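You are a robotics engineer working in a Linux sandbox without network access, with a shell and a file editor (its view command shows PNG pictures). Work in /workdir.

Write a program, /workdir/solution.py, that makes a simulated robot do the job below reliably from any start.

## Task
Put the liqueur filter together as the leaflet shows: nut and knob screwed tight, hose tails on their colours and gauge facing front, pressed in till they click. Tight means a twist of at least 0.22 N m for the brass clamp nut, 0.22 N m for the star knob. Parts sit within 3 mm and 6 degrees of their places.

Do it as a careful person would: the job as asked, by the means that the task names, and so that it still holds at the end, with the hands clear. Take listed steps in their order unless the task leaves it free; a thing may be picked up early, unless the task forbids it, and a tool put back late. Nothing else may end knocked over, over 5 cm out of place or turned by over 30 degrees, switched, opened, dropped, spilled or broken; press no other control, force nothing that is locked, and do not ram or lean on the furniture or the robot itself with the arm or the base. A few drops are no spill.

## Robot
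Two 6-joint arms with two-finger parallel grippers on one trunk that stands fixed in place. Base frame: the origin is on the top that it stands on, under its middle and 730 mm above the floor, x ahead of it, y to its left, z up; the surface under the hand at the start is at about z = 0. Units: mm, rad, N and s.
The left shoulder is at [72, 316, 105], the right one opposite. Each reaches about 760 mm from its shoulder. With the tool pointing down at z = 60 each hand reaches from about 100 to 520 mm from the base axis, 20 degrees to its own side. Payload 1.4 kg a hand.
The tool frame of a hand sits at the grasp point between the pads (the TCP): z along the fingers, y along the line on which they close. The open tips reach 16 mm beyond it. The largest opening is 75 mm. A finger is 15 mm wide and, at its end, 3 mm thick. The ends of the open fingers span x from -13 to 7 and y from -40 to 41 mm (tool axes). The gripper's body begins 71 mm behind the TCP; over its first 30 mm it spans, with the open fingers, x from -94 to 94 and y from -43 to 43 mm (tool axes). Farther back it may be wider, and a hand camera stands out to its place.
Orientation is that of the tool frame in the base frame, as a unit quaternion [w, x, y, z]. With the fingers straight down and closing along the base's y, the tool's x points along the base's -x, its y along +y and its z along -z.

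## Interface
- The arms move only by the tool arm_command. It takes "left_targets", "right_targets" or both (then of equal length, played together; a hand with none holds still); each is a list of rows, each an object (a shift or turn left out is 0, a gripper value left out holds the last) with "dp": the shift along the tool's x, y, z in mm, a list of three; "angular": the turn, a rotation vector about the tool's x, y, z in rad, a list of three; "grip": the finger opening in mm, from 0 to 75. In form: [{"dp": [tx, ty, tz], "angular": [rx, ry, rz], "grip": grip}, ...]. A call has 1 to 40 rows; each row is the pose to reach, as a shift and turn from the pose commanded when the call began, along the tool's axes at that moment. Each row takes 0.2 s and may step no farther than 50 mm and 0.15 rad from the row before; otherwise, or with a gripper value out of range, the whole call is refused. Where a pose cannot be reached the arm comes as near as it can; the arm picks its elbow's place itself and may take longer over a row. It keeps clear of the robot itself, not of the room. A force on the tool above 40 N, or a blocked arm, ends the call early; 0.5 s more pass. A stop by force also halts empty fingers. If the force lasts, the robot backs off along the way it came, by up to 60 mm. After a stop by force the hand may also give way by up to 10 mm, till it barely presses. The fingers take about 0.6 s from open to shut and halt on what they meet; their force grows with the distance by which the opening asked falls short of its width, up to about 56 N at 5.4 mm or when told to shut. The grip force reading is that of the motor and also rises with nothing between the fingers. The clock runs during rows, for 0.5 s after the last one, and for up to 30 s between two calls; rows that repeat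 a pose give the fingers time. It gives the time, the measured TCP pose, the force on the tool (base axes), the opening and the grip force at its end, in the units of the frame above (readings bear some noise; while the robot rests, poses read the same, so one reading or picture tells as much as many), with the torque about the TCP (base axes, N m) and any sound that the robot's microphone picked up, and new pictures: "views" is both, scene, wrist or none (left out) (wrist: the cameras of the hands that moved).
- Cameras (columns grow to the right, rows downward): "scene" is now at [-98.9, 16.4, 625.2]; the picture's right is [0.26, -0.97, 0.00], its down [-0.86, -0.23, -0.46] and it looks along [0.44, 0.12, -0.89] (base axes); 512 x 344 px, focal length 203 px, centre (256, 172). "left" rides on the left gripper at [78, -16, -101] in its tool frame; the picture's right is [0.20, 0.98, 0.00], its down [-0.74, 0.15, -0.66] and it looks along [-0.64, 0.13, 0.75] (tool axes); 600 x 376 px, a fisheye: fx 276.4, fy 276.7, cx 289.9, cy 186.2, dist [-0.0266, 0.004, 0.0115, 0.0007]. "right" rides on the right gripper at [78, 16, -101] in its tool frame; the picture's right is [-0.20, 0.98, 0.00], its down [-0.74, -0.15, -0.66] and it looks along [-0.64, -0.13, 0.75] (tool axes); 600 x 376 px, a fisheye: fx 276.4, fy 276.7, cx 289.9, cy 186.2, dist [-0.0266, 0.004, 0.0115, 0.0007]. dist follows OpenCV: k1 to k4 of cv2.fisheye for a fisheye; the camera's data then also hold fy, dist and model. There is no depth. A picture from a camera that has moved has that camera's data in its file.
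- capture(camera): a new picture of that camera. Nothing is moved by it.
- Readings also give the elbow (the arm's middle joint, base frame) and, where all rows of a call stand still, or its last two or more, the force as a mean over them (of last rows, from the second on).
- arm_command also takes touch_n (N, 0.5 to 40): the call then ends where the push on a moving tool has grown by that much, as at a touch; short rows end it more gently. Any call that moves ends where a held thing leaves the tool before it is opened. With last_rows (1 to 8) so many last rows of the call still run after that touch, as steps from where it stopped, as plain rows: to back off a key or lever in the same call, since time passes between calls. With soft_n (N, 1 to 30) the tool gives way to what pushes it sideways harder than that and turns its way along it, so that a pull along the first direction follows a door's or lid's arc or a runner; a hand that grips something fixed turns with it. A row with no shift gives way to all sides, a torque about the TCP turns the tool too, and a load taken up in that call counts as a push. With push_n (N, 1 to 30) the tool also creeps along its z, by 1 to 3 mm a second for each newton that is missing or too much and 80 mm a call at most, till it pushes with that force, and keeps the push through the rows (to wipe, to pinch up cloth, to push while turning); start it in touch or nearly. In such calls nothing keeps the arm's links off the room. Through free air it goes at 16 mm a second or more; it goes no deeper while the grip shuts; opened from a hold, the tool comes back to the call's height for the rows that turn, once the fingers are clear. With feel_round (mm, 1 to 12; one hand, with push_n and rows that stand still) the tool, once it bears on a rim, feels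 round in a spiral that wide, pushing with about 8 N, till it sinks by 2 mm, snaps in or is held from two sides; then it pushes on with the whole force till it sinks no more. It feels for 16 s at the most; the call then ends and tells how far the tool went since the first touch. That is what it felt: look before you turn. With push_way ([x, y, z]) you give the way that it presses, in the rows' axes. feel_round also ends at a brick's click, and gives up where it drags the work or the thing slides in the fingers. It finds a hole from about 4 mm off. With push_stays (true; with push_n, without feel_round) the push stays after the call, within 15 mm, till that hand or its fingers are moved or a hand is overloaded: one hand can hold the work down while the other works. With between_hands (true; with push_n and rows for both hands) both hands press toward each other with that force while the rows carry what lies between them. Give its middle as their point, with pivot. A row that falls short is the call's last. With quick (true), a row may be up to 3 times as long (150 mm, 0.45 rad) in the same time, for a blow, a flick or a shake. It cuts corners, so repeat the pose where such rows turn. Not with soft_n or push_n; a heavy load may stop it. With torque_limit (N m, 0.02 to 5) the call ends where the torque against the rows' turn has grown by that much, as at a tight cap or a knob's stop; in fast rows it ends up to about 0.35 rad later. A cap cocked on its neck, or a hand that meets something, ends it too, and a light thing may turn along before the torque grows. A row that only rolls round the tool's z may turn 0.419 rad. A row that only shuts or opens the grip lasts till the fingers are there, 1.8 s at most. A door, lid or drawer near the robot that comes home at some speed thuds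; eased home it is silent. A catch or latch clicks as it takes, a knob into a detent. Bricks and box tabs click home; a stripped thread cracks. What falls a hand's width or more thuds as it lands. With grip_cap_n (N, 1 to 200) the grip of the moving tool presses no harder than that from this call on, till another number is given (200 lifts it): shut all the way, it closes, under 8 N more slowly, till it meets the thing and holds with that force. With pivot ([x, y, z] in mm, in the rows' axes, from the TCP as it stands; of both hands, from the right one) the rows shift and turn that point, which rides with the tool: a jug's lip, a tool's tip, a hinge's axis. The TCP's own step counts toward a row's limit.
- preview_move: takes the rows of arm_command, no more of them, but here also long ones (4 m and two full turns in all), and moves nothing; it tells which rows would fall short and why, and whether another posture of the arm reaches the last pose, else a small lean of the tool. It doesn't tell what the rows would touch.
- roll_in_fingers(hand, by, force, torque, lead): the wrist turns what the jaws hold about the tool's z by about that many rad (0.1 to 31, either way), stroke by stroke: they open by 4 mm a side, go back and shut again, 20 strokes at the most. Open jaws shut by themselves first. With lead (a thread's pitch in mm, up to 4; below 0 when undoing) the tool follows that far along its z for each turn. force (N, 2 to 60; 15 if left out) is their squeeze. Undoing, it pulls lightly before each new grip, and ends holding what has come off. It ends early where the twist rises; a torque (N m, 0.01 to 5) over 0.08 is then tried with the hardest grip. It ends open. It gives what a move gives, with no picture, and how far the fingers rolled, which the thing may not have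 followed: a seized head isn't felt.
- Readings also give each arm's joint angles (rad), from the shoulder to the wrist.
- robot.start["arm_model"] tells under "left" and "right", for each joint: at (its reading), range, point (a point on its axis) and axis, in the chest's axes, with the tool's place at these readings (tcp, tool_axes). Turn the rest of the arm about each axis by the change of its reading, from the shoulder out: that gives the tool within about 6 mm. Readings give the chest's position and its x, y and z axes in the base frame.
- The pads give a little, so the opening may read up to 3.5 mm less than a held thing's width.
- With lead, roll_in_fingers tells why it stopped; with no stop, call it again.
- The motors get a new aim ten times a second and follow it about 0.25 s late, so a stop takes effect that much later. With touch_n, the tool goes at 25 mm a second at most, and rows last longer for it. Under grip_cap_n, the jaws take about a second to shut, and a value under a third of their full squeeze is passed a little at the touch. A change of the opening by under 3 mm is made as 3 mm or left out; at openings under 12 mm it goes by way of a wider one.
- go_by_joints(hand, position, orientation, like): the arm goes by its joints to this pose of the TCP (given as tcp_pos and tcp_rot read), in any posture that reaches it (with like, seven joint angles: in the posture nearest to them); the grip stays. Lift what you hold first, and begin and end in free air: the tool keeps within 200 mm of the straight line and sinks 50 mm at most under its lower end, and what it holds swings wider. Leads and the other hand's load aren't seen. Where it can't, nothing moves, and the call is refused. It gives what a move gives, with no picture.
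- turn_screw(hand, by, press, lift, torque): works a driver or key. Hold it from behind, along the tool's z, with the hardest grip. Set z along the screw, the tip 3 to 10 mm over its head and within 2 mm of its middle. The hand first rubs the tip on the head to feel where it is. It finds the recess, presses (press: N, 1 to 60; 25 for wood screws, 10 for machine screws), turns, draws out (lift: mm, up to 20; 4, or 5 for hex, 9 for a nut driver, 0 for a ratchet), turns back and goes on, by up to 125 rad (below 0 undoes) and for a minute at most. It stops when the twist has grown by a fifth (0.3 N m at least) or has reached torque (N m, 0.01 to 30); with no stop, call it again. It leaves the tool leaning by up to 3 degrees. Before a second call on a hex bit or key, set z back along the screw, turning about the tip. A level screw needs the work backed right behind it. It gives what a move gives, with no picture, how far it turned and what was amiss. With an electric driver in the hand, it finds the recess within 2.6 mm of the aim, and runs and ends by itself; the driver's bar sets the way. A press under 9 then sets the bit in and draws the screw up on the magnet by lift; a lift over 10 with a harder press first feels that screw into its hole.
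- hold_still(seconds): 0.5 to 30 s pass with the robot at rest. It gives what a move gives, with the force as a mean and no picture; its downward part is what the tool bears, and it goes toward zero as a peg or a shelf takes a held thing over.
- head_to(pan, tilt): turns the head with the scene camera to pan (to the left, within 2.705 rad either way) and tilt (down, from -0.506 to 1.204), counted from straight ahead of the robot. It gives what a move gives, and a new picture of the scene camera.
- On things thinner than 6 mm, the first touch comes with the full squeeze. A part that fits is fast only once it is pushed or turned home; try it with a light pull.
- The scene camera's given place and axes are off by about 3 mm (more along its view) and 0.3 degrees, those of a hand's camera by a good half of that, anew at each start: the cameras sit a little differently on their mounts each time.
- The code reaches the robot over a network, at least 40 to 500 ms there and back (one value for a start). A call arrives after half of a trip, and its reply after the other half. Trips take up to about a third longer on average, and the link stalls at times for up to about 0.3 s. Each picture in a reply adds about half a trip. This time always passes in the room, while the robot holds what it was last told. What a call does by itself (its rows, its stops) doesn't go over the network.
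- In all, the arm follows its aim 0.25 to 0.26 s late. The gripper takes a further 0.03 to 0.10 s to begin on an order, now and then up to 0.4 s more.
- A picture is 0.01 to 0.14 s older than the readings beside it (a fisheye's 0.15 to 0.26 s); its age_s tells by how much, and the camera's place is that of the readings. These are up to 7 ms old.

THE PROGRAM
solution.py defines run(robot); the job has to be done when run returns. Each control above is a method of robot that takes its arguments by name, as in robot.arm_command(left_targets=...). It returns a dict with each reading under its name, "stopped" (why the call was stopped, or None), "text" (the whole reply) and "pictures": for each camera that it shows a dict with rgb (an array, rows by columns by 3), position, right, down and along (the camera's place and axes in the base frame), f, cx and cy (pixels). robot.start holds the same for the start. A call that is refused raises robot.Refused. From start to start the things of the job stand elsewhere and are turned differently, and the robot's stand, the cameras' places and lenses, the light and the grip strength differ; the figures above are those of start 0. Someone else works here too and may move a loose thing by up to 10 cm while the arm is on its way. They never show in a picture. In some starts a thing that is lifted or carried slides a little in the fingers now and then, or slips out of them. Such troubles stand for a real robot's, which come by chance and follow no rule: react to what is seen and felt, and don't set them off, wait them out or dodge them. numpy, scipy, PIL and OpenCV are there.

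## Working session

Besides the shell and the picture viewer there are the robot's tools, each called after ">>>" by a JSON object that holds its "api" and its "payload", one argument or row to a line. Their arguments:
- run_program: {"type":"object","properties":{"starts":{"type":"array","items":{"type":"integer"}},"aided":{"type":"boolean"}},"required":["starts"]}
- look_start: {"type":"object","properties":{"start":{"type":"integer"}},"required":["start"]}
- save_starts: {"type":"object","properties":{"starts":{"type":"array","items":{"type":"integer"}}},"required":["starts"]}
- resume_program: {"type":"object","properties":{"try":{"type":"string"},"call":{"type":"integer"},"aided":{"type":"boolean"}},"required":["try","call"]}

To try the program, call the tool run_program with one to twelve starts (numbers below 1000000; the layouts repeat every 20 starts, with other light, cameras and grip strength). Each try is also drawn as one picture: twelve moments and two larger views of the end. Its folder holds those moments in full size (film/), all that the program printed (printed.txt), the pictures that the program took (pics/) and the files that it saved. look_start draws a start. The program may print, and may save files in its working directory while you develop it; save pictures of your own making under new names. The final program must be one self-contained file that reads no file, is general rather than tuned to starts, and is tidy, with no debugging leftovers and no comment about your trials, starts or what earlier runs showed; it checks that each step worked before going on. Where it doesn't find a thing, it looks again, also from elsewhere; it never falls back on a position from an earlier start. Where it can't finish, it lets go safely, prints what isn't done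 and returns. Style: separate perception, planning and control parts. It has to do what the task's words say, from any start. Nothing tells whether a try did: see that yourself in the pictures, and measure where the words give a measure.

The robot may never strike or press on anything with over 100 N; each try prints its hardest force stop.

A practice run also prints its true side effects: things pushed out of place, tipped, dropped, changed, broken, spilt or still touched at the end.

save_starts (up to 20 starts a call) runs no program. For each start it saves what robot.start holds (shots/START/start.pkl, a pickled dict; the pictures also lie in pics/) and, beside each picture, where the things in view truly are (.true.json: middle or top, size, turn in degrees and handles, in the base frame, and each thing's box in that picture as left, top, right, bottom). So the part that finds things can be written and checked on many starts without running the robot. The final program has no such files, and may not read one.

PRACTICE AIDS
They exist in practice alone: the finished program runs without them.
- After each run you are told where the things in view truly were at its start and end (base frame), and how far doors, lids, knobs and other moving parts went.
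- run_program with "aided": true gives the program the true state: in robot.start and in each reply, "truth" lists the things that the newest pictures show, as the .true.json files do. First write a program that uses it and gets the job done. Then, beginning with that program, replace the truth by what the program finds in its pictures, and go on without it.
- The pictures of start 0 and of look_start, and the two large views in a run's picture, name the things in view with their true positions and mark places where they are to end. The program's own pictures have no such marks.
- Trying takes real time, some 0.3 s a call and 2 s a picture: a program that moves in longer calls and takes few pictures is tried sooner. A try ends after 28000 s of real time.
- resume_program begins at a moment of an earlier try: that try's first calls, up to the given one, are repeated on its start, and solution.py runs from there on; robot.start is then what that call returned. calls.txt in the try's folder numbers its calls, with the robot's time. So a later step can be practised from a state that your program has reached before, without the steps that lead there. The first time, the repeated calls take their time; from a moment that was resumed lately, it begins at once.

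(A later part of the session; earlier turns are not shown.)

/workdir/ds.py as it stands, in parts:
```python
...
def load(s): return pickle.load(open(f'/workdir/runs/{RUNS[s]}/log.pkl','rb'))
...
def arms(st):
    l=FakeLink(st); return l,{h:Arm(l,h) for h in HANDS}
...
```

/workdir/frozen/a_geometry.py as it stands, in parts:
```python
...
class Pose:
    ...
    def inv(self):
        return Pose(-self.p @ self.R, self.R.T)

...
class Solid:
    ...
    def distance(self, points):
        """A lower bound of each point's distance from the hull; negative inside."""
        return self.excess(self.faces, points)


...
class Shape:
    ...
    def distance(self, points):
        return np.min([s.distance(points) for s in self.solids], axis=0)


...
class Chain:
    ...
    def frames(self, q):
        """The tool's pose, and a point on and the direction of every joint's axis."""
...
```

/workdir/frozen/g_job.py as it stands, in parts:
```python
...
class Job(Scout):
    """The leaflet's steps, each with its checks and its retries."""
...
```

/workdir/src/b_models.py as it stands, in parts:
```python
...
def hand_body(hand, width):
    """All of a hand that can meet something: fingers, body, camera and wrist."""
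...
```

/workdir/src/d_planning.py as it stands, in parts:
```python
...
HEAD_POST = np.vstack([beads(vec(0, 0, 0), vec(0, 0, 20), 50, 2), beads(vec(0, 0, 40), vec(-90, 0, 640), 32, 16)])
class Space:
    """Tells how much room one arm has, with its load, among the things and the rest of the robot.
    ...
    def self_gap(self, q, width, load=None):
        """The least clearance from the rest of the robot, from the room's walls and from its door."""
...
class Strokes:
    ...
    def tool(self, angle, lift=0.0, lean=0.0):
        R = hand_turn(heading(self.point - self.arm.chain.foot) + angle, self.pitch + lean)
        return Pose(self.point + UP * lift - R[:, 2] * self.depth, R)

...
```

```bash
cd /workdir && sed -n 330,714p src/d_planning.py
```

```text
    steep = (-105, -90, -75, -62, -56, -52, -48, *pitches, 55, 59, 62, 75, 90, 105)
    if kind is GAUGE:
        rim = [make(UP * 34, az, p, 44.7, 64, 0.7 * (-55 < p < -15) + 0.3 * bool(askew), askew) for az in (90, 270)
               for p in steep for askew in ((0, -45, -25, 25, 45) if abs(p) > 50 else (0, -15, -8, 8, 15))]
        face = [make(UP * 34, az, p, 18, 40, 1) for az in (0, 180) for p in steep]
        return rim + face
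    if kind is SEAL:
        return [make(vec(0, 37.6 * side, z), az, p, 7.7, 26, cost)
                for z, cost in ((7.5, 0), (6, 1)) for az in around for side in (1, -1) for p in pitches]
    heights, width, opening = {DISC: ((8.5,), 57.6, 75), PAD: ((3, 4.4, 6), 58, 75), NUT: ((9,), 36.9, 58),
                               KNOB: ((14, 19), 39.5, 60), BOWL: ((95,), 27, 52)}.get(kind, ((9.5,), 24, 44))
    overturned = (-140, -125, 125, 140) * (kind is KNOB)
    across = [make(UP * z, az, p, width, opening, 0.5 * i)
              for i, z in enumerate(heights) for az in around for p in steep + overturned]
    if kind in FITTINGS:
        barb = [make(UP * 28, az, p, 11.5, 28, 1.5) for az in (0, 180) for p in steep if abs(p) > 50]
        ends = [make(UP * 12.3, az, 90, 48.6, 68, (az / 45) ** 2, roll=roll) for az in range(-45, 46, 15) for roll in (90, -90)]
        return across + barb + ends
    return across


def centred(tool, pose, grasp):
    """The pose in the tool frame that a part takes once the closing pads have centred and squared it."""
    held = tool.inv @ pose @ grasp.tool @ grasp.held
    return Pose(held.p * [1, 0, 1] + grasp.held.p * EY, grasp.held.R)


@dataclass(eq=False)
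class Goal:
    """Where a part is to go.

    The seats are the poses that will do, on the base or else on the table. The part comes straight
    down from the entry height, may be let go up to the drop height, and is turned by the twist or
    pressed with the force. A faced part is held so that the camera sees its front or its back. The
    fingers have to stay above the bed.
    """

    seats: list
    entry: float
    drop: float = 0.0
    twist: float = 0.0
    force: float = 0.0
    on_base: bool = True
    faced: bool = False
    bed: float = 0.0


@dataclass
class Placing:
    seat: Pose
    release: float
    cost: float


@dataclass
class Transfer:
    arm: object
    part: Part
    grasp: Grasp
    goal: Goal
    cost: float


def cheapest(options):
    return min((option for option in options if option), key=lambda option: option.cost, default=None)


def opened(width):
    """The opening at which a held part is let go."""
    return min(width + 12, 75)


def placing(space, held, width, goal):
    """The best way to bring a part, held at a pose in the tool frame, to its goal; or None."""
    arm, opening, options = space.arm, opened(width), []
    if goal.faced and face_on(held.inv(arm.mount.p)) < 0.35 - 0.07 * space.slack:
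        return None
    for seat in goal.seats:
        at = space.world.base @ seat if goal.on_base else seat
        tool = at @ held.inv
        tools = [tool.shifted(UP * goal.entry), tool.shifted(UP * goal.drop)]
        tools += [tools[1].turned(spin(UP, -goal.twist), at.p)] * bool(goal.twist)
        postures = [space.joints(pose) for pose in tools]
        if all(q is not None for q in postures):
            give = arm.give(postures[1], -UP * goal.force * (1 - 0.3 * space.slack))
            if not goal.force or arm.room(postures[1] + give) > 0 and space.self_gap(postures[1] + give, width) > 0:
                cost = max(posture_cost(arm, q) for q in postures) + (norm(give) / 0.21) ** 2
                options.append((cost, seat, tool, postures[0]))
    best = None
    for cost, seat, tool, above in sorted(options, key=lambda option: option[0]):
        if best and cost > best.cost:
            break
        release, least = None, space.gap(above, opening)
        for z in np.linspace(goal.drop, 0, int(goal.drop / 3) + 1):
            lowered = tool.shifted(UP * z)
            q = space.joints(lowered)
            reached = q is not None and space.over_floor(lowered, opening, goal.bed) >= space.floor_margin
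            gap = space.gap(q, opening) if reached else -99
            if gap < space.margin:
                break
            release, least = z, min(least, gap) if release is None else least
        if release is not None and least > space.margin:
            best = cheapest([best, Placing(seat, release, cost + release / 25 + 3 * shortfall(least, 10))])
            if goal.drop and least > 6:
                break
    return best


APPROACH = 62.0


class Planner:
    """Chooses the arm, the grasp and, if need be, a stop on the way for the next move of a part."""

    GOOD, STOP_COST = 5.0, 2.0

    def __init__(self, world, arms, shunned, slack=0.0):
        self.world, self.arms, self.shunned, self.slack = world, arms, shunned, slack
        self.spaces, self.placings, self.stands = {}, {}, {}

    def space(self, arm, without=None):
        if (arm, without) not in self.spaces:
            self.spaces[arm, without] = Space(self.world, arm, without, True, self.slack)
        return self.spaces[arm, without]

    def picks(self, arm, pose, choice):
        """The grasps with which an arm reaches a part at a pose, with their costs and postures."""
        space = self.space(arm)
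        for grasp in choice:
            tool = pose @ grasp.tool
            shifts = (0 * UP, -tool.axis * APPROACH, UP * 25)
            postures = list(takewhile(lambda q: q is not None, (space.joints(tool.shifted(shift)) for shift in shifts)))
            if len(postures) == 3 and space.over_floor(tool, grasp.opening) > space.floor_margin:
                slant = min(abs(tool.R[2, 1]), abs(tool.R[2, 1] - grasp.tool.R[2, 1] * (pose.tilt < 10)))
                cost = grasp.cost + max(posture_cost(arm, q) for q in postures) + 40 * slant ** 2
                cost += 2.5 * sum(other is arm and norm(tool.p - at.p) < 40 and norm(tool.minus(at)[3:]) < 0.4
                                  for other, at in self.shunned)
                yield cost + 0.02 * max(between(tool.axis, -UP) - 35, 0), grasp, postures

    def transfer(self, arm, part, goal, pose=None):
        """The cheapest way for an arm to take a part, where it is or at another pose, to a goal."""
        def key(grasp):
            return arm, goal, grasp.family

        choice = [grasp for grasp in grasps(part.kind)
                  if self.placings.get(key(grasp), True) and not (grasp.blind and goal.on_base)]
        picks = sorted(self.picks(arm, pose or self.world.grounded(part), choice), key=lambda pick: pick[0])
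        space, best = self.space(arm, part if pose else None), None
        for cost, grasp, (low, high, _) in picks:
            if best and cost >= best.cost:
                break
            if key(grasp) not in self.placings:
                self.placings[key(grasp)] = placing(self.space(arm, part), grasp.held, grasp.width, goal)
            way = self.placings[key(grasp)]
            if way and not (best and cost + way.cost >= best.cost):
                for opening in (grasp.opening, grasp.width + 9):
                    gap = min(space.gap(q, opening) for q in (low, (low + high) / 2, high))
                    if gap > space.margin:
                        total = cost + way.cost + 5 * shortfall(gap, 10) + (opening < grasp.opening)
                        best = cheapest([best, Transfer(arm, part, replace(grasp, opening=opening), goal, total)])
                    if gap > 4:
                        break
        return best

    def direct(self, part, goal, pose=None):
        return cheapest(self.transfer(arm, part, goal, pose) for arm in self.arms)

    def by_way_of(self, part, stops, pose=None):
        """The cheapest move of a part to one of some stops, each a goal with the cost of going on from it."""
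        for stop, onward in stops:
            move = self.direct(part, stop, pose)
            if move:
                return replace(move, cost=move.cost + self.STOP_COST + onward)

    @staticmethod
    def ranked(goal, moves):
        """Groups a goal's seats, the best first, by the cost of the moves that go on from them."""
        options = sorted(((move.cost, seat) for move, seat in zip(moves, goal.seats) if move), key=lambda option: option[0])
        counts = {sum(cost <= options[0][0] + more for cost, _ in options) for more in (0.7, 2, np.inf)} - {0}
        return [(replace(goal, seats=[seat for _, seat in options[:n]]), options[n - 1][0]) for n in sorted(counts)]

    def onward(self, part, goal, pose=None):
        """The cheapest move of a part to its goal or, for a fitting, into any free port for a better grasp."""
        best = self.direct(part, goal, pose)
        if part.kind in FITTINGS and not (best and best.cost < self.GOOD):
            if part not in self.stands:
                stand = stand_goal(self.world, part)
                direct = lru_cache(lambda *seat: self.direct(part, goal, self.world.base @ Pose(seat[:3], spin(UP, seat[3]))))
                moves = [direct(*seat.p, seat.yaw * (not part.kind.round)) for seat in stand.seats]
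                self.stands[part] = self.ranked(stand, moves)
            best = cheapest([best, self.by_way_of(part, self.stands[part], pose)])
        return best

    def relay(self, part, goal):
        """A move of a part to a place on the table from where it can go on."""
        lies = part.kind.lies + (SIDEWAYS,) * (part.pose.tilt > 45 and max(part.kind.tilts, default=0) >= 90)
        table = Goal(table_seats(self.world, self.arms, part, lies), 30, on_base=False)
        return self.by_way_of(part, self.ranked(table, [self.onward(part, goal, pose) for pose in table.seats]))

    def next_move(self, parts, goal):
        """The next move of one of some parts toward a goal, or None."""
        best = cheapest(self.onward(part, goal) for part in parts)
        if not best or best.cost > 2.5 * self.GOOD:
            best = cheapest([best, self.relay(best.part if best else parts[0], goal)])
        return best


def table_seats(world, arms, part, lies, spots=5):
    """Poses in which a part, turned in one of some ways, can be laid on free places of the bare table."""
    things = world.things(part) + world.fixtures + world.boards
    tree = cKDTree(np.vstack([pose(shape.skin) for shape, pose in things] + [circle(70), circle(30)])[:, :2])
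    places = np.mgrid[110:440:10, -360:500:10].reshape(2, -1).T.astype(float)
    room = tree.query(places)[0] - np.linalg.norm(part.kind.shape.hull - part.kind.shape.ball[0], axis=1).mean()
    reaches = np.sort([np.linalg.norm(places - arm.chain.foot[:2], axis=1) for arm in arms], axis=0)
    costs = ((reaches[0] - 310) / 100) ** 2 + (np.maximum(reaches[-1] - 420, 0) / 200) ** 2 - np.minimum(room, 70) / 25
    chosen = []
    for i in np.argsort(costs):
        if len(chosen) < spots and room[i] > 22 and world.within(places[i], 80):
            chosen += [places[i]] * all(norm(places[i] - other) > 70 for other in chosen)
    seats = []
    for place, yaw, lie in product(chosen, range(0, 360, 20), lies):
        R = spin(UP, yaw) @ lie
        middle = R @ part.kind.shape.ball[0]
        seats.append(Pose((*place - middle[:2], -(part.kind.shape.hull @ R[2]).min()), R))
    return seats


STACK = (DISC, PAD, DISC, PAD, DISC, PAD, DISC)
STACK_HEIGHTS = BOSS_TOP + np.r_[0, np.cumsum([10 if kind is DISC else 4 for kind in STACK])]
NUT_SEAT, BOWL_SEAT, KNOB_SEAT, THREAD_TRAVEL = STACK_HEIGHTS[-1], DECK + 5, DECK + 110, 8.0
LEDGES = {DISC: SLEEVE_TOP, PAD: SLEEVE_TOP, BOWL: ROD_TOP - 85}
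YAWS = range(0, 360, 15)


def rod_goal(height, drop, twist=0.0):
    """The goal of a part that goes down over the rod."""
    return Goal(upright(height, YAWS), ROD_TOP + 9 - height, drop, twist)


def stack_goal(kind, height):
    """The goal of a disc or a pad: on the sleeve, with room for the fingertips over the stack."""
    return replace(rod_goal(max(height + (3.7 if kind is PAD else 1), SLEEVE_TOP - 5), 0), bed=height)


def port_goal(kind):
    """The goal of a fitting. Only the gauge has a front."""
    seats = [Pose(PORTS[kind.name], spin(UP, yaw)) for yaw in YAWS]
    return Goal(seats if kind.round else seats[:1], 24, force=28, faced=not kind.round)


def stand_goal(world, part):
    """The goal of a fitting that is only to be stood loosely in any free port."""
    others = [other.pose.p for other in world.parts if other is not part]
    ports = [port for port in PORTS.values() if all(norm(other - world.base(port)) > 25 for other in others)]
    return Goal([Pose(port, spin(UP, yaw)) for port in ports for yaw in YAWS], 24, 6)


@dataclass
class Strokes:
    """How a hand turns something about the upright through a point: the sweep of its azimuth in degrees."""

    arm: object
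    point: np.ndarray
    depth: float
    pitch: float
    sweep: float = 0.0
    cost: float = 0.0

    def tool(self, angle, lift=0.0, lean=0.0):
        R = hand_turn(heading(self.point - self.arm.chain.foot) + angle, self.pitch + lean)
        return Pose(self.point + UP * lift - R[:, 2] * self.depth, R)

    @property
    def angle(self):
        return wrap(heading(self.arm.pose.R[:, 1]) - 90 - heading(self.point - self.arm.chain.foot))

    def arc(self, end, sink=0.0):
        """Joint waypoints from where the tool is to an angle."""
        stops = np.linspace((self.angle, 0), (end, -sink), int(abs(end - self.angle) / 5) + 2)[1:]
        path = [self.arm.joints(self.tool(angle, lift), -0.04) for angle, lift in stops]
        if any(q is None for q in path):
            raise Trouble("a turn of the hand is out of reach")
        return path


def plan_strokes(world, arms, point, depth):
    """The strokes with the widest sweep and the least lean."""
    options = []
    for arm in arms:
        space = Space(world, arm, other_parked=True)
        for pitch in (0, 6, 12, 18, 24, 30):
            strokes = Strokes(arm, point, depth, pitch)
            for sweep in range(10, 91, 10):
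                postures = [arm.joints(strokes.tool(angle), 0.03) for angle in (0, sweep, -sweep)]
                if any(q is None or space.self_gap(q, 58) < 8 for q in postures):
                    break
                strokes.sweep = sweep
                strokes.cost = 90 / sweep + pitch / 8 + posture_cost(arm, postures[0])
            options.append(strokes if strokes.sweep >= 20 else None)
    if not cheapest(options):
        raise Trouble("no hand can turn anything on the rod")
    return cheapest(options)


def footprint_gaps(base, points):
    """How far points are from the base's foot; negative under it."""
    beyond = np.abs(base.inv(points)[:, :2]) - (115, 65)
    return np.linalg.norm(np.maximum(beyond, 0), axis=1) + np.minimum(beyond.max(1), 0)


def spot_cost(arms, base):
    """What speaks against assembling the filter with the base at a pose."""
    def outside(value, low, high):
        return max(low - value, value - high, 0) / 20

    near, far = sorted(norm(base.p - arm.chain.foot) for arm in arms)
    ports = [flat(base(port)) for port in PORTS.values()]
    reach = sum(min(outside(norm(port - arm.chain.foot), 210, 350) for arm in arms) ** 2 for port in ports) / 2
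    cramped = sum(outside(norm(port), 120, np.inf) ** 2 for port in ports) * 3
    return outside(near, 245, 295) ** 2 + 0.03 * outside(far, 0, 420) ** 2 + reach + cramped


def pressable(world, arms, base):
    """Whether the hands could press in all the fittings if the filter stood at a pose."""
    ahead = copy(world)
    ahead.base = base
    ahead.parts = [Part(kind, base @ Pose(UP * height), True) for kind, height in ((BOWL, BOWL_SEAT), (KNOB, KNOB_SEAT))]
    spaces = [Space(ahead, arm, other_parked=True) for arm in arms]
    for kind in FITTINGS:
        choice = {grasp.family: grasp for grasp in grasps(kind) if grasp.cost < 0.6}.values()
        if not any(placing(space, grasp.held, grasp.width, port_goal(kind)) for grasp in choice for space in spaces):
            return False
    return True


def base_shift(world, arms):
    """The base's next shift on a free way to the best spot, and how much better that spot is."""
    start = world.base
    parts = [part.pose(part.kind.shape.hull) for part in world.parts if not part.mounted]
    points = np.vstack(parts + [pose(shape.points) for shape, pose in world.boards + world.fixtures] + [circle(50)])
    least = np.minimum(footprint_gaps(start, points) - 4, 18)

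    @lru_cache(maxsize=None)
    def clear(x, y):
        return (footprint_gaps(start.shifted((x, y, 0)), points) >= least).all()

    def passable(a, b):
        return all(clear(*np.round(point / 5) * 5) for point in np.linspace(a, b, int(norm(b - a) / 10) + 2))

    def cost(spot):
        return spot_cost(arms, spot) + sum(6 * shortfall(footprint_gaps(spot, part).min(), 55) for part in parts)

    shifts = np.mgrid[-280:60:10, -200:201:10].reshape(2, -1).T.astype(float)
    costs = vec(*[cost(start.shifted((*shift, 0))) + norm(shift) / 200 for shift in shifts])
    present = cost(start) + 20 * (not pressable(world, arms, start))
    for shift in shifts[np.argsort(costs)][:np.sum(costs < present)]:
        spot = start.shifted((*shift, 0))
        bends = (shift, shift * [1, 0], shift * [0.7, 0], shift * [0, 1]) if clear(*shift) else ()
        bend = next((bend for bend in bends if passable(0 * shift, bend) and passable(bend, shift)), None)
        if bend is not None and pressable(world, arms, spot):
            return vec(*(bend if norm(bend) > 20 else shift), 0), present - cost(spot)
    return np.zeros(3), 0.0


SLEEVE_POINT = vec(-4, 0, -4)


def sleeve_hold(spot, R):
    """The tool's pose that has the base's sleeve deep between the pads."""
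    return Pose(spot + UP * 86 - R @ SLEEVE_POINT, R)


def haul_grip(world, arms, spot):
    """The arm, if there is one, and the tool's axes for sliding the base to a spot, with the pull along the pads."""
    options, way = [], unit(spot - world.base.p)
    for arm in arms:
        space = Space(world, arm, other_parked=True)
        for azimuth in range(-120, 121, 10):
            R = hand_turn(azimuth, 46)
            tools = [sleeve_hold(p, R) for p in (world.base.p, (world.base.p + spot) / 2, spot + way * 35)]
            postures = [arm.joints(tool, 0.2) for tool in (tools[0].shifted(-R[:, 2] * 80), *tools)]
            if all(q is not None for q in postures) and min(space.gap(q, 50) for q in postures[:2]) > 3:
                cost = max(posture_cost(arm, q) for q in postures) + (R[:, 1] @ way) ** 2
                options.append((cost + 4 * shortfall(min(space.self_gap(q, 16) for q in postures), 25), arm, R))
    return min(options, key=lambda option: option[0], default=(0, None, None))[1:]
```

```bash
cd /workdir && cat > solution.py <<'EOF'
def run(robot):
    s = robot.start
    print(s["text"][:1500])
    try:
        r = robot.go_by_joints(hand="left", position=list(s["left_tcp_pos"]), orientation=list(s["left_tcp_rot"]), like=list(s["left_joint angles"]))
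        print("OK", r["text"][:600])
    except robot.Refused as e:
        print("REFUSED", e)
EOF
python3 - <<'EOF'
import cv2,numpy as np,json
d='/workdir/runs/052_start1003/pics/'
names='452_right 460_left 467_left 468_left 471_left 478_left 480_left 483_left 484_left 487_left 489_left 493_left 496_left 504_left 505_left 510_left 517_left 518_left 521_left'.split()
ims=[]
for n in names:
    im=cv2.resize(cv2.imread(d+n+'.png'),(400,250)); j=json.load(open(d+n+'.json'))
    cv2.putText(im,n+' '+str(np.round(j.get('position',[0]))),(3,14),0,.45,(255,255,0),1); ims.append(im)
ims.append(ims[0]*0)
cv2.imwrite('/workdir/v/b.png',np.vstack([np.hstack(ims[i:i+4]) for i in range(0,20,4)]))
EOF
```

```text
(no output)
```

View /workdir/v/b.png

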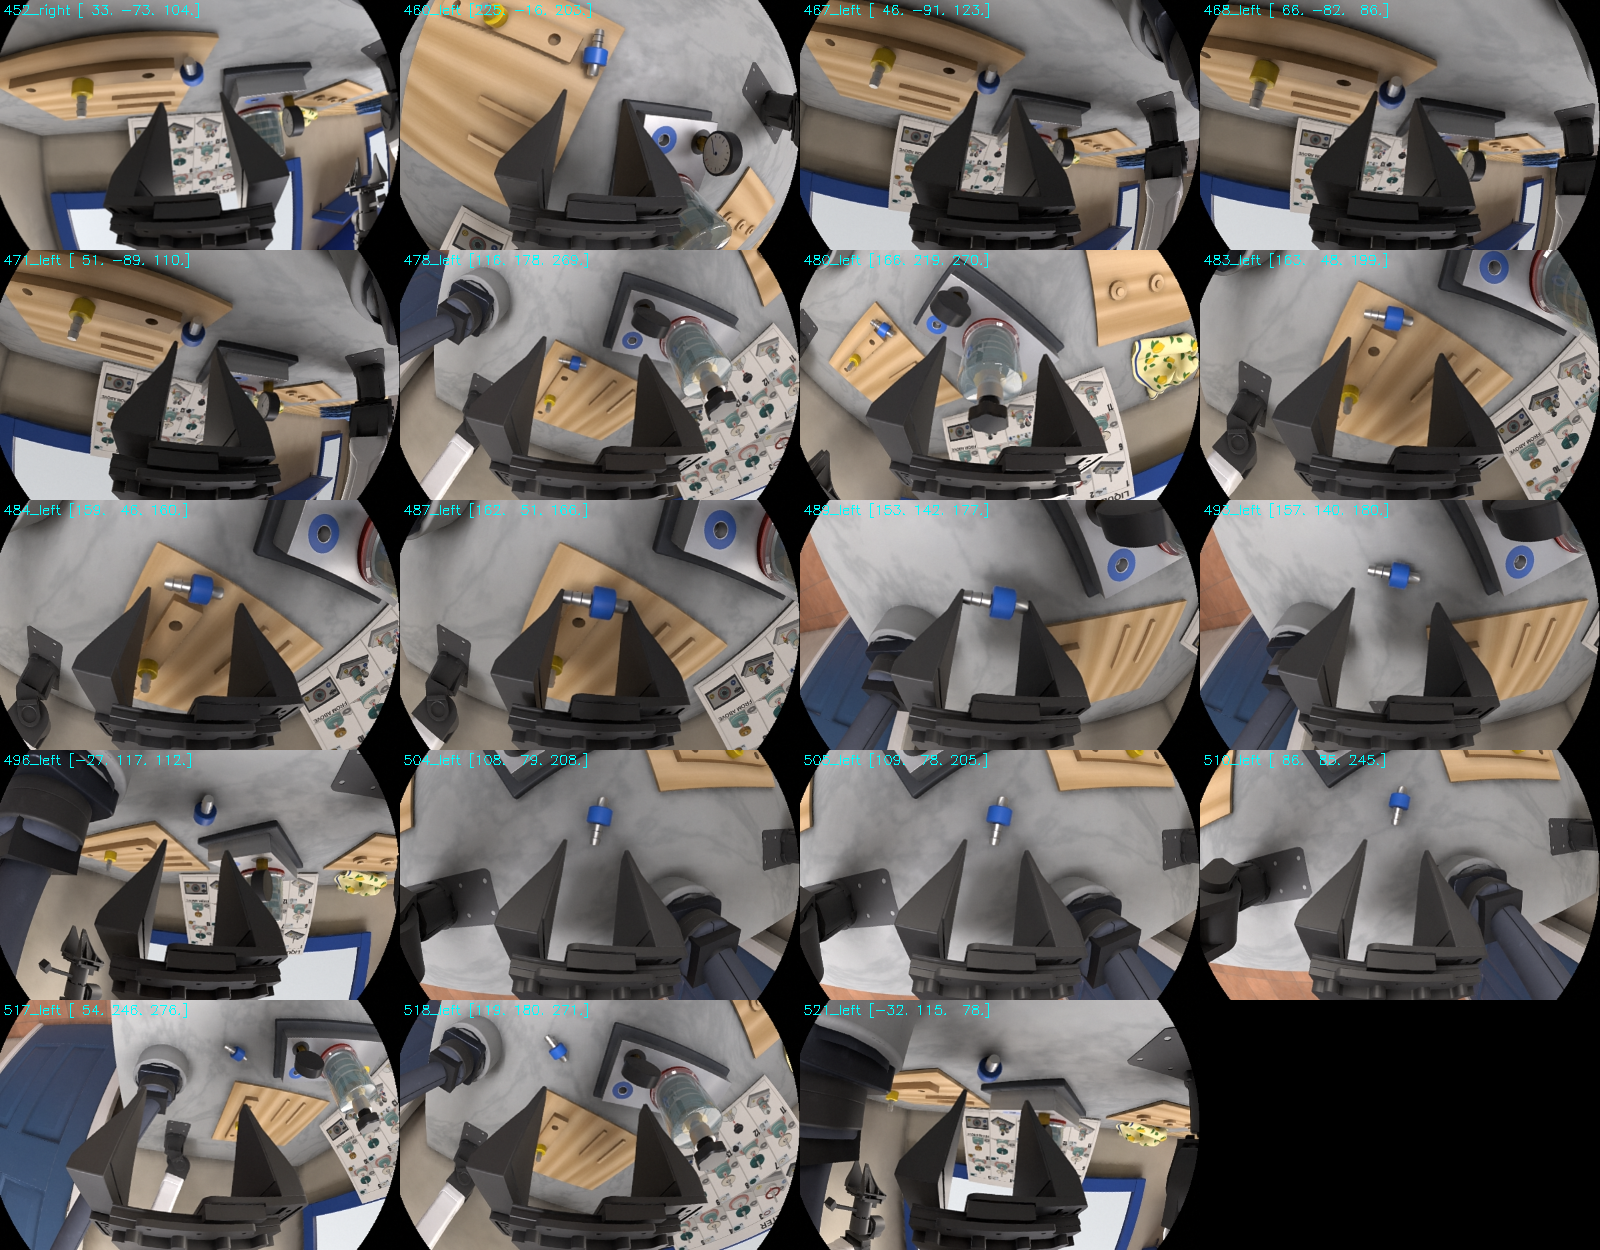

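>>> {"api": "resume_program", "payload": {
  "try": "runs/052_start1003",
  "call": 466
}}

```text
start 1003: the program ran to its end; ended at 1657 s after 1 calls; force stops 0; side effects: none; picture: runs/053_start1003/film.png
truly, at the start (base frame, mm): filter base middle [292.0, 146.0, 81.0], turned 26.0 degrees; drain disc middle [367.0, 547.0, 13.0], turned 88.0 degrees; filter pad middle [292.0, 549.0, 18.0], turned 88.0 degrees; drain disc middle [364.0, 457.0, 13.0], turned 88.0 degrees; filter pad middle [289.0, 459.0, 18.0], turned 88.0 degrees; drain disc middle [362.0, 367.0, 13.0], turned 88.0 degrees; filter pad middle [287.0, 369.0, 18.0], turned 88.0 degrees; drain disc middle [21.0, 518.0, 5.0], turned 153.0 degrees; bowl seal middle [318.0, -55.0, 19.0], turned 95.0 degrees; filter bowl middle [414.0, -189.0, 60.0], turned 26.0 degrees; brass clamp nut middle [214.0, 461.0, 15.0], turned 88.0 degrees; star knob middle [196.0, 349.0, 21.0], turned 5.0 degrees; blue hose tail middle [192.0, -12.0, 20.0], turned -155.0 degrees; yellow hose tail middle [210.0, -128.0, 33.0], turned -85.0 degrees; pressure gauge middle [216.0, -197.0, 44.0], turned -85.0 degrees; disc board middle [289.0, 459.0, 11.0], turned -92.0 degrees
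truly, at the end (base frame, mm): filter base middle [292.0, 146.0, 81.0], turned 26.0 degrees; drain disc middle [293.0, 146.0, 85.0], turned 23.0 degrees; filter pad middle [293.0, 146.0, 92.0], turned 6.0 degrees; filter pad middle [293.0, 145.0, 78.0], turned 24.0 degrees; drain disc middle [292.0, 145.0, 57.0], turned 34.0 degrees; filter pad middle [293.0, 146.0, 64.0], turned 35.0 degrees; drain disc middle [292.0, 146.0, 99.0], turned -5.0 degrees; bowl seal middle [292.0, 146.0, 42.0], turned 67.0 degrees; filter bowl middle [293.0, 146.0, 97.0], turned 68.0 degrees; brass clamp nut middle [292.0, 146.0, 111.0], turned -28.0 degrees; star knob middle [292.0, 146.0, 163.0], turned -107.0 degrees; yellow hose tail middle [210.0, -128.0, 33.0], turned -85.0 degrees; pressure gauge middle [208.0, 136.0, 64.0], turned 26.0 degrees; bowl board middle [294.0, -120.0, 10.0], turned -85.0 degrees; disc board middle [289.0, 459.0, 11.0], turned -92.0 degrees
t: 1657.0
left_tcp_pos: [94.0, 84.3, 77.6]
left_tcp_rot: [0.415, 0.181, 0.891, -0.034]
left_ft_force: [0.0, 0.7, -1.3]
left_wrist_torque: [-0.08, -0.02, 0.03]
left_grip_width: 43.7
left_grip_force: 0.1
left_joint angles: [1.876, -0.22, 0.0, 2.309, 1.079, 2.429, 1.485]
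left_elbow: [71.0, 336.0, 363.0]
left hand out of reach, approached as far as the arm can: row 1 (row 1: the arm would meet the robot's body; short by 7.0 mm and 0.0 rad)
right_tcp_pos: [288.7, -296.7, 207.8]
right_tcp_rot: [0.17, 0.027, 0.985, 0.01]
right_ft_force: [0.7, -0.1, 0.1]
right_wrist_torque: [0.01, -0.04, -0.02]
right_grip_width: 43.7
right_grip_force: 0.0
right_joint angles: [-0.003, -0.257, 0.0, 1.71, 1.346, 1.559, 0.052]
right_elbow: [12.9, -300.1, 359.9]
left joints allow a turn about the tool's z of: [0.0, -0.524]
chest position: [-0.0, 0.0, 105.1]
chest axes: [[1.0, 0.0, 0.0], [0.0, 1.0, 0.0], [0.0, 0.0, 1.0]]
head pan, tilt: [0.0, 1.051]
REFUSED it found no way there; nothing moved
```

```bash
cd /workdir && cat exp_self.py | head -60; sed -n 1,75p src/b_models.py; cat devrun.py | head -120
```

```text
import devrun; from devrun import *
def main(robot):
    job=Job(robot); job.raise_arms(); rng=np.random.default_rng(1); out=[]
    for arm in job.arms:
      side=1 if arm.hand=='left' else -1
      for n in range(200):
        # a sweep from a good pose toward a doubtful one
        while True:
            az=side*rng.uniform(50,130)*rng.choice([1,1,-1]); r=rng.uniform(170,260); z=rng.uniform(10,90); pitch=rng.uniform(-45,50); rel=rng.choice([0,rng.uniform(-130,130)],p=[.25,.75])
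            foot=arm.chain.foot
            P=lambda r,z,pitch: Pose(foot+spin(UP,az)@vec(r,0,z),hand_turn(az+rel,pitch))
            r2=rng.uniform(70,170)
            qs=[arm.joints(P(x,z,pitch),0.01) for x in np.linspace(r+60,r2,30)]
            k=next((i for i,q in enumerate(qs) if q is None),30)
            if k>=14: qs=qs[:k]; break
        q0=arm.q; qs=list(np.linspace(q0,qs[0],9)[1:])+qs
        rows=[]
        for q in qs:
            s=arm.read_pose.inv@arm.model.pose(q); rows.append({'dp':s.p.tolist(),'angular':rotvec(s.R).tolist()})
        try: r=robot.preview_move(**{arm.hand+'_targets':rows}); out.append((arm.hand,np.array(qs),r['text']))
        except robot.Refused as e: out.append((arm.hand,np.array(qs),'REFUSED '+str(e)))
    pickle.dump(out,open('self.pkl','wb')); print(out[0][2][:600]); print(out[1][2][:600])
from a_geometry import *
# ======================================================================================
# Models of the hand and the parts
# ======================================================================================


PAD_POINT = vec(1.5, 0, 11)


@lru_cache(maxsize=None)
def hand_shape(hand, width):
    """The gripper at an opening in whole mm, with the outline that its own camera sees."""
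    shape = Shape(2.0)
    tip = [(7, 0, 16), (7, 2.7, 16), (-4, 0, 15), (-4, 2.7, 15)]
    kink = [(7, 0, -12), (7, 7.5, -12), (-28, 0, -12), (-28, 5, -12)]
    root = [(7, 23, -50), (7, 23, -68), (7, 3, -68), (-84, 3, -62), (-84, 23, -68), (-84, 3, -68)]
    outline = [(7.3, 18.5, -38.5), (7.2, 7.6, -12.1), (7.1, 2.7, 15.9), (6.6, 0.2, 15.4),
               (-4.3, 0, 14.8), (-23.1, 0.5, -6), (-42.2, 1.9, -27.5)]
    for side in (1, -1):
        for points in (tip + kink, kink + root):
            shape.solids.append(Solid((np.array(points) + EY * width / 2) * [1, side, 1]))
        line = (np.array(outline) + EY * width / 2) * [1, side, 1]
        for a, b in zip(line, line[1:]):
            shape.line(a, b)
    shape.solids.append(Solid(corners((8, -92), (-48, 48), (-63, -200))))
    return shape


@lru_cache(maxsize=None)
def hand_body(hand, width):
    """All of a hand that can meet something: fingers, body, camera and wrist."""
    side = 16 if hand == "right" else -16
    camera = np.vstack([corners((64, 94), (side - 20, side + 20), (-90, -132)), corners((8,), (-25, 25), (-105, -150))])
    body = Shape()
    body.solids = hand_shape(hand, width).solids[:4] + [
        Solid(corners((8, -94), (-45, 45), (-68, -135))), Solid(camera),
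        Solid(corners((-5, -120), (-38, 38), (-135, -275)))]
    body.bulk = np.vstack([solid.points for solid in body.solids[4:]])
    tips = [solid.points for solid in body.solids[:4:2]]
    body.soles = np.vstack([body.hull] + [np.linspace(tip[:4], tip[4:], 9).reshape(-1, 3) for tip in tips])
    return body


DECK, BOSS_TOP, SLEEVE_TOP, THREAD_TOP, ROD_TOP = 40.0, 52.1, 97.4, 110.5, 161.0
PORTS = {"blue tail": vec(-80, -24, DECK), "yellow tail": vec(80, -24, DECK), "gauge": vec(-80, 28, DECK)}


def base_shape():
    shape = Shape().block(114.6, 64.9, 2.8, 13, 6).block(104.9, 49.8, 13, DECK, 4)
    for port in PORTS.values():
        shape.ring(15.15, 0.6, Pose(port)).ring(7.0, 0.6, Pose(port))
    shape.tube(32.4, DECK, BOSS_TOP - 2.2).ring(30.2, BOSS_TOP)
    shape.tube(32.4, BOSS_TOP - 2.2, BOSS_TOP, top_radius=30.2, rings=False)
    return shape.tube(7.9, BOSS_TOP, SLEEVE_TOP).tube(6.1, SLEEVE_TOP, THREAD_TOP).tube(3.9, THREAD_TOP, ROD_TOP)


def knob_shape():
    angles = np.arange(72) * np.pi / 36
    rays = np.c_[np.cos(angles), np.sin(angles), 0 * angles]
    star = rays * (18.8 + 1.2 * np.cos(6 * angles))[:, None]
    along = unit(np.roll(star, -1, 0) - np.roll(star, 1, 0))
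    shape = Shape(1.8)
    for inset, z, slopes in ((0, 13.3, (-90, 0)), (0, 24.4, (0, 50)), (2, 26, (50, 90))):
        shape.add(star - inset * rays + UP * z, along, blunt(np.cross(along, UP), slopes))
    shape.solids.append(Solid(np.vstack([0.96 * star[::6] + UP * z for z in (13.3, 25)]), None, "dark"))
    return shape.tube(10.7, 0, 13.3, colour="dark")


def tail_shape(colour):
    shape = Shape(1.5).tube(5, -12, 0).drum(12, 0, 16, 0.8, colour=colour)
    for low in (16, 22.7, 29.4):
        shape.tube(6.2, low, low + 6.6, top_radius=4.5, rings=False)
    return shape.ring(4.5, 36.6)


"""Development wrapper: notes, kept pictures, checkpoints, truth comparisons."""
import sys,builtins,pickle,time,traceback,os; HERE=os.path.dirname(os.path.abspath(__file__)); sys.path.insert(0,HERE if HERE.endswith("frozen") else "/workdir/src")
import numpy as np,cv2
np.set_printoptions(precision=1,suppress=True,linewidth=200)
LOG=[]; KEPT=[]; CLOCK=[None]; TRUTH={}; STOP=[None]
def note(*a):
    t=CLOCK[0].readings['t'] if CLOCK[0] else 0
    LOG.append('%5.0f '%t+' '.join('%.2f'%x if isinstance(x,float) else str(x) for x in a).replace('array','').replace('np.float64',''))
def keep(v,items=(),tag=''):
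    P=dict(v.picture); P['rgb']=cv2.imencode('.png',P['rgb'])[1]
    KEPT.append((len(LOG),tag,P,(v.pose.p,v.pose.R),[v.project(p(v.visible_edges(s,p)[0])) for s,p in items],
                 dict(tool=v.tool,angles=v.angles,items=[(SHN.get(id(s)),p) for s,p in items],blockers=[(SHN.get(id(s),HANDW.get(id(s))),p) for s,p in v.blockers],truth=TRUTH.get('last'))))
    if LOG: LOG[-1]+=' #%d'%(len(KEPT)-1)
builtins.TB=traceback.format_exc; builtins.note=note; builtins.keep=keep; builtins.DEG=np.array([1,1,1,57.3,57.3,57.3])
from g_job import *
import c_vision,e_control,b_models
NAMES={'bowl seal':SEAL,'drain disc':DISC,'filter pad':PAD,'brass clamp nut':NUT,'star knob':KNOB,'filter bowl':BOWL,'blue hose tail':BLUE,'yellow hose tail':YELLOW,'pressure gauge':GAUGE}
RN={v:k for k,v in NAMES.items()}
SHN={id(k.shape):k.name for k in KINDS}; SHN.update({id(BASE):'base',id(NECK):'neck'}); HANDW={}
_hs=e_control.hand_shape
def hs(h,w):
    s=_hs(h,w); HANDW[id(s)]=(h,w); return s
e_control.hand_shape=hs
def shape_of(n): return hs(*n) if isinstance(n,tuple) else {'base':BASE,'neck':NECK,**{k.name:k.shape for k in KINDS}}[n]
def kept_view(K):
    P=dict(K[2]); P['rgb']=cv2.imdecode(P['rgb'],1); X=K[5]
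    return View(P,Pose(*K[3]),[(shape_of(n),p) for n,p in X['blockers']],X['tool'])
TRACE=[]; _call=Link.call
class TooLong(BaseException): pass
LIMIT=[2500]
def traced(self,name,**k):
    if self.readings['t']>LIMIT[0] or sum('TROUBLE' in l for l in LOG[max(i for i,l in enumerate(['STEP']+LOG) if 'STEP' in l):])>=5: raise TooLong()
    r=_call(self,name,**k); h=k.get('hand') or ('left' if 'left_targets' in k else 'right' if 'right_targets' in k else None)
    if r.get('truth') and r.get('pictures'):
        TRUTH['last']=r['truth']
        for x in r['truth']:
            if x['name']=='filter base': TRUTH['base']=x
    if h:
        odd={a:b for a,b in r.items() if not a.startswith(('left_','right_','chest','head')) and 'allow a turn' not in a and a not in('t','text','pictures','truth','stopped')}
        TRACE.append('%d %.1f %s %s n%d %s -> p%s w%.1f g%.0f F%s T%s %s %s'%(len(TRACE),r['t'],name[:4],h[0],len(k.get(h+'_targets',[])),{a:b for a,b in k.items() if 'targets' not in a and a not in('hand','like','position','orientation','views')} or '',np.array(r[h+'_tcp_pos']),r[h+'_grip_width'],r[h+'_grip_force'],np.array(r[h+'_ft_force']),r[h+'_wrist_torque'],r['stopped'] or '',odd or ''))
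        if r['stopped'] and 'torque_limit' not in k: note('STOPPED',r['stopped'][:150])
        if r.get('heard'): note('HEARD',r['heard'])
    else: TRACE.append('%d %s'%(len(TRACE),name))
    return r
Link.call=traced
def true_of(kind,near):
    xs=[x for x in TRUTH.get('last',[]) if x['name']==RN[kind]]
    return min(xs,key=lambda x:norm(vec(*x['centre'])-near),default=None)
def tell(tag,kind,middle,ref=None):
    x=true_of(kind,middle)
    if x and 'base' in TRUTH:
        b=TRUTH['base']; B=Pose(flat(b['centre']),spin(UP,b['yaw'])); c=vec(*x['centre'])
        note('   TRUE',tag,kind.name,(c-middle) if ref is None else B.inv(c)-ref*[1,1,0],'tilt',x.get('tilt'),'yaw',round(wrap(x['yaw']-b['yaw'])),x.get('foot_top_z'))
_lu=Job.line_up
def lu(self,arm,seat,*a,**k):
    r=_lu(self,arm,seat,*a,**k); tell('lined',arm.load.kind,arm.pose(arm.load.middle),seat.p); return r
Job.line_up=lu
_lg=Job.let_go
def lg(self,arm,pose,mounted):
    part=arm.load; r=_lg(self,arm,pose,mounted); tell('let go',part.kind,part.middle,self.world.base.inv(pose.p) if mounted else None); return r
Job.let_go=lg
def checkpoint(job,name):
    pk=lambda p:p and (p.kind.name,p.pose,p.mounted); w=job.world
    st={k:v for k,v in job.link.start.items() if k not in('truth','pictures')}; st['pictures']={h:{k:v for k,v in p.items() if k!='rgb'} for h,p in job.link.start['pictures'].items()}
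    CKS[name]=pickle.dumps((st,{k:v for k,v in job.link.readings.items() if k not in('truth','pictures')},[{k:(pk(v) if k=='load' else v) for k,v in vars(a).items() if k not in('link','other')} for a in job.arms],
        dict(base=w.base,parts=[pk(p) for p in w.parts],boards=[(s is BOWL_BOARD,p) for s,p in w.boards],earlier=job.earlier and (job.earlier.picture,job.earlier.outlines))))
CKS={}
def dump_kept():
    for i in range(0,len(KEPT),60): pickle.dump(KEPT[i:i+60],open('kept%s.pkl'%('%02d'%(i//60) if i else ''),'wb'))
def load_kept(d):
    import glob
    return [k for f in sorted(glob.glob(d+'/kept*.pkl')) for k in pickle.load(open(f,'rb'))]
def restore(robot,path,index):
    st,rd,A,W=pickle.loads(pickle.load(open(path+'/cks.pkl','rb'))[index]); up=lambda p:p and Part([k for k in KINDS if k.name==p[0]][0],p[1],p[2])
    class R: start=st
    job=Job(R); job.link.readings.update(rd)
    if robot: job.link.robot=robot; job.link.readings.update(robot.start)
    for a,d in zip(job.arms,A): vars(a).update(d); a.load=up(a.load)
    w=job.world; w.base=W['base']; w.parts=[up(p) for p in W['parts']]; w.add_boards([(BOWL_BOARD if b else DISC_BOARD,p) for b,p in W['boards']])
    if W.get('earlier'): P,o=W['earlier']; job.earlier=View(P,camera_pose(P)); job.earlier.outlines=o
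    return job
def ghost(job):
    w=job.world
    for k,z in ((BOWL,BOWL_SEAT),(KNOB,KNOB_SEAT)): w.parts.append(Part(k,w.base@Pose(UP*z),True))
def main(robot,path=None,first=0,last=99,skip=()):
    job=restore(robot,path,first) if path else Job(robot); CLOCK[0]=job.link; t0=time.process_time(); said=builtins.print; builtins.print=lambda *a,**k:None; out='done'
    try:
        if not path: job.raise_arms()
        for i,(name,action) in enumerate(job.steps()):
            if i in skip:
                if i==14: ghost(job)
            elif first<=i<=last:
                checkpoint(job,i); note('STEP',i,name,'t=%.1f'%job.link.readings['t'])
                if not job.attempt(name,action):
                    out='FAILED '+name
                    if i<15: break
        checkpoint(job,last+1); note('END','t=%.1f'%job.link.readings['t'])
        if last==99: job.finish()
    except TooLong: out='CUT'; checkpoint(job,50)
    except Exception: note('CRASH',traceback.format_exc()); out='CRASH'
    builtins.print=said
    open('trace.txt','w').write('\n'.join(TRACE)+'\n'); open('log.txt','w').write('\n'.join(LOG)+'\n'); pickle.dump(CKS,open('cks.pkl','wb')); dump_kept(); print(out,'cpu %.0f'%(time.process_time()-t0))
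def drops(robot,names,seed=0):
    job=Job(robot); CLOCK[0]=job.link; said=builtins.print; builtins.print=lambda *a,**k:None; res=[]
    rng=np.random.default_rng(int(abs(robot.start['left_tcp_pos'][0])*100)+seed); w=job.world
    try:
        job.raise_arms(); job.TRIES=4
        for i,(name,action) in enumerate(job.steps()[:2]): note('STEP',i,name); job.attempt(name,action)
        for i,n in enumerate(names.split()):
            kind=globals()[n]; goal={BOWL:rod_goal(BOWL_SEAT,4),KNOB:rod_goal(KNOB_SEAT,THREAD_TRAVEL,70),NUT:rod_goal(NUT_SEAT+10,6),SEAL:rod_goal(DECK,32)}.get(kind) or (port_goal(kind) if kind in FITTINGS else stack_goal(kind,52))
            got=[]; checkpoint(job,2+i); note('STEP',2+i,n,'t=%.1f'%job.link.readings['t'])
            if not job.attempt('fetch '+n,lambda:got.append(job.fetch(kind,goal))): res.append(n+':nofetch'); continue
            arm,way=got[0]; u=rng.uniform(.3,.85); top=(w.base@way.seat).shifted(UP*goal.entry)@arm.load.pose.inv; start=arm.pose.p
            job.park(arm.other); mid=Pose(flat(start+(top.p-start)*u)+UP*(start[2]+(max(top.p[2],170)-start[2])*min(1,u+.3)),top.R)
            q=arm.joints(mid,0)
            if q is None or Space(w,arm).gap(q,arm.width,arm.load)<10: q=raised(arm,arm.joints(top,-.02),top.p[2]+12)
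            try: job.travel(arm,q,picture=False)
            except Trouble as e: note('travel',e)
            if arm.load:
                q2=arm.q+[0,0,0,rng.uniform(-.45,.1),rng.uniform(-.2,.2),0]; arm.follow([np.clip(q2,arm.chain.low+.1,arm.chain.high-.1)],25)
```

```bash
cd /workdir && cat > solution.py <<'EOF'
import numpy as np
from scipy.spatial.transform import Rotation
def run(robot):
    s = robot.start
    def short(r): return [l for l in r["text"].split("\n") if "reach" in l or "left_tcp_pos" in l or "left_joint" in l or "stop" in l]
    def sync(s, d=(0,0,0)):
        try:
            r = robot.go_by_joints(hand="left", position=list(np.array(s["left_tcp_pos"])+d), orientation=list(s["left_tcp_rot"]), like=list(s["left_joint angles"]))
            print("OK", d, short(r)); return r
        except robot.Refused as e:
            print("REFUSED", d, e); return s
    def move(s, d, n=3):
        w,x,y,z = s["left_tcp_rot"]; R = Rotation.from_quat([x,y,z,w]).as_matrix()
        r = robot.arm_command(left_targets=[{"dp": list(R.T@np.array(d,float)*(i+1)/n)} for i in range(n)])
        print("MOVE", d, short(r)); return r
    s = move(s, (0,0,0)); s = sync(s)
    for d in ((0,5,0),(0,15,0)): s = sync(s, d)
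    s = move(s, (0,-30,0)); s = sync(s)
    s = move(s, (0,0,0))
    s = move(s, (0,15,0)); s = sync(s)
    s = move(s, (0,15,0)); s = sync(s)
EOF
cat > t70.py <<'EOF'
from devrun import *
st=pickle.load(open('shots/3/start.pkl','rb'))
class R: start=st
job=Job(R); arm=job.arms[0]
for q in ([1.876,-0.22,2.309,1.079,2.429,1.485],):
    q=np.array(q); tool,joints,_=arm.chain.frames(q); body=hand_body('left',44)
    print(tool.p,tool.R,joints); print(Space(job.world,arm).self_gap(q,44))
    for i,s in enumerate(body.solids): print(i,(s.distance(tool.inv(HEAD_POST[:,:3]))-HEAD_POST[:,3]).min() if hasattr(s,'distance') else None)
EOF
python3 t70.py; sed -n 60,135p src/a_geometry.py
```

```text
[93.7 84.2 77.7] [[-0.6  0.4  0.7]
 [ 0.3  0.9 -0.2]
 [-0.8  0.1 -0.7]] [[ 59.9 299.9  64.1]
 [ 53.9 280.8 105. ]
 [ 71.2 335.8 362.6]
 [ -1.8 104.4 293.4]
 [-13.   68.6 218.4]
 [ 24.5  98.8 196.4]]
21.682461366295726
0 88.68246136629574
1 88.51860287237253
2 34.7865770641794
3 25.9085923948995
4 21.682461366295726
5 30.682461366295726
6 31.080559514053817
def between(a, b):
    return float(np.degrees(np.arctan2(norm(cross(a, b)), np.dot(a, b))))


def heading(v):
    return float(np.degrees(np.arctan2(v[1], v[0])))


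def wrap(degrees):
    return (degrees + 180) % 360 - 180


def circle(radius, z=0.0, count=24):
    a = (np.arange(count) + 0.5) * 2 * np.pi / count
    return np.c_[radius * np.cos(a), radius * np.sin(a), np.full(count, float(z))]


def corners(xs, ys, zs):
    return np.array([(x, y, z) for x in xs for y in ys for z in zs], float)


class Pose:
    """A rigid transform: a position in mm and a rotation matrix."""

    def __init__(self, p=(0, 0, 0), R=None):
        self.p = np.array(p, float)
        self.R = np.eye(3) if R is None else np.array(R, float)

    def __call__(self, points):
        return np.asarray(points, float) @ self.R.T + self.p

    def __matmul__(self, other):
        return Pose(self(other.p), self.R @ other.R)

    @property
    def inv(self):
        return Pose(-self.p @ self.R, self.R.T)

    @property
    def axis(self):
        return self.R[:, 2]

    @property
    def yaw(self):
        return heading(self.R[:, 0])

    @property
    def tilt(self):
        return between(self.axis, UP)

    def shifted(self, shift):
        return Pose(self.p + shift, self.R)

    def turned(self, R, about=None):
        about = self.p if about is None else about
        return Pose(about + R @ (self.p - about), R @ self.R)

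    def stepped(self, step):
        return Pose(self.p + step[:3], turn(step[3:]) @ self.R)

    def minus(self, other):
        """The step (shift, rotation vector) that leads from the other pose to this one."""
        return np.r_[self.p - other.p, rotvec(self.R @ other.R.T)]

    def toward(self, other, share):
        return self.stepped(other.minus(self) * share)


class Solid:
    """The convex hull of some points, with an optional convex bore taken out of it."""

    def __init__(self, points, bore=None, colour=None):
        self.points, self.colour = np.asarray(points, float), colour
        self.faces = self._faces(self.points)
        self.low, self.high = self.points.min(0), self.points.max(0)
        self.bore = None if bore is None else self._faces(bore)
```

>>> {"api": "resume_program", "payload": {
  "try": "runs/052_start1003",
  "call": 466
}}

```text
start 1003: the program ran to its end; ended at 1668 s after 11 calls; force stops 0; side effects: none; picture: runs/054_start1003/film.png
truly, at the start (base frame, mm): filter base middle [292.0, 146.0, 81.0], turned 26.0 degrees; drain disc middle [367.0, 547.0, 13.0], turned 88.0 degrees; filter pad middle [292.0, 549.0, 18.0], turned 88.0 degrees; drain disc middle [364.0, 457.0, 13.0], turned 88.0 degrees; filter pad middle [289.0, 459.0, 18.0], turned 88.0 degrees; drain disc middle [362.0, 367.0, 13.0], turned 88.0 degrees; filter pad middle [287.0, 369.0, 18.0], turned 88.0 degrees; drain disc middle [21.0, 518.0, 5.0], turned 153.0 degrees; bowl seal middle [318.0, -55.0, 19.0], turned 95.0 degrees; filter bowl middle [414.0, -189.0, 60.0], turned 26.0 degrees; brass clamp nut middle [214.0, 461.0, 15.0], turned 88.0 degrees; star knob middle [196.0, 349.0, 21.0], turned 5.0 degrees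; blue hose tail middle [192.0, -12.0, 20.0], turned -155.0 degrees; yellow hose tail middle [210.0, -128.0, 33.0], turned -85.0 degrees; pressure gauge middle [216.0, -197.0, 44.0], turned -85.0 degrees; disc board middle [289.0, 459.0, 11.0], turned -92.0 degrees
truly, at the end (base frame, mm): filter base middle [292.0, 146.0, 81.0], turned 26.0 degrees; drain disc middle [292.0, 145.0, 71.0], turned 25.0 degrees; drain disc middle [292.0, 145.0, 57.0], turned 34.0 degrees; drain disc middle [292.0, 146.0, 99.0], turned -5.0 degrees; bowl seal middle [292.0, 146.0, 42.0], turned 67.0 degrees; filter bowl middle [293.0, 146.0, 97.0], turned 68.0 degrees; brass clamp nut middle [292.0, 146.0, 111.0], turned -28.0 degrees; star knob middle [292.0, 146.0, 163.0], turned -107.0 degrees; blue hose tail middle [121.0, 71.0, 12.0], turned -110.0 degrees; yellow hose tail middle [210.0, -128.0, 33.0], turned -85.0 degrees; pressure gauge middle [208.0, 136.0, 64.0], turned 26.0 degrees; bowl board middle [294.0, -120.0, 10.0], turned -85.0 degrees; disc board middle [289.0, 459.0, 11.0], turned -92.0 degrees
MOVE (0, 0, 0) ['left_tcp_pos: [94.0, 84.3, 77.7]', 'left_joint angles: [1.876, -0.22, 0.0, 2.309, 1.079, 2.429, 1.485]']
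REFUSED (0, 0, 0) it found no way there; nothing moved
OK (0, 5, 0) ['left_tcp_pos: [93.6, 86.0, 79.2]', 'left_joint angles: [1.881, -0.232, 0.0, 2.313, 1.086, 2.431, 1.492]']
OK (0, 15, 0) ['left_tcp_pos: [94.0, 97.7, 80.4]', 'left_joint angles: [1.901, -0.272, 0.0, 2.339, 1.124, 2.433, 1.527]']
MOVE (0, -30, 0) ['left_tcp_pos: [93.5, 86.8, 78.1]', 'left_joint angles: [1.883, -0.227, 0.0, 2.314, 1.089, 2.431, 1.496]', "left hand out of reach, approached as far as the arm can: row 3 (row 3: the arm would meet the robot's body; short by 13.0 mm and 0.0 rad)"]
OK (0, 0, 0) ['left_tcp_pos: [93.4, 87.1, 78.3]', 'left_joint angles: [1.885, -0.227, 0.0, 2.314, 1.091, 2.431, 1.494]']
MOVE (0, 0, 0) ['left_tcp_pos: [93.4, 87.1, 78.3]', 'left_joint angles: [1.885, -0.227, 0.0, 2.314, 1.091, 2.431, 1.494]']
MOVE (0, 15, 0) ['left_tcp_pos: [94.5, 98.9, 78.4]', 'left_joint angles: [1.901, -0.271, 0.0, 2.346, 1.121, 2.433, 1.524]']
OK (0, 0, 0) ['left_tcp_pos: [94.6, 98.5, 78.3]', 'left_joint angles: [1.899, -0.269, 0.0, 2.346, 1.119, 2.433, 1.524]']
MOVE (0, 15, 0) ['left_tcp_pos: [95.0, 110.4, 79.5]', 'left_joint angles: [1.922, -0.314, 0.0, 2.374, 1.159, 2.436, 1.559]']
OK (0, 0, 0) ['left_tcp_pos: [94.7, 110.1, 79.4]', 'left_joint angles: [1.923, -0.314, 0.0, 2.374, 1.159, 2.435, 1.562]']
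```

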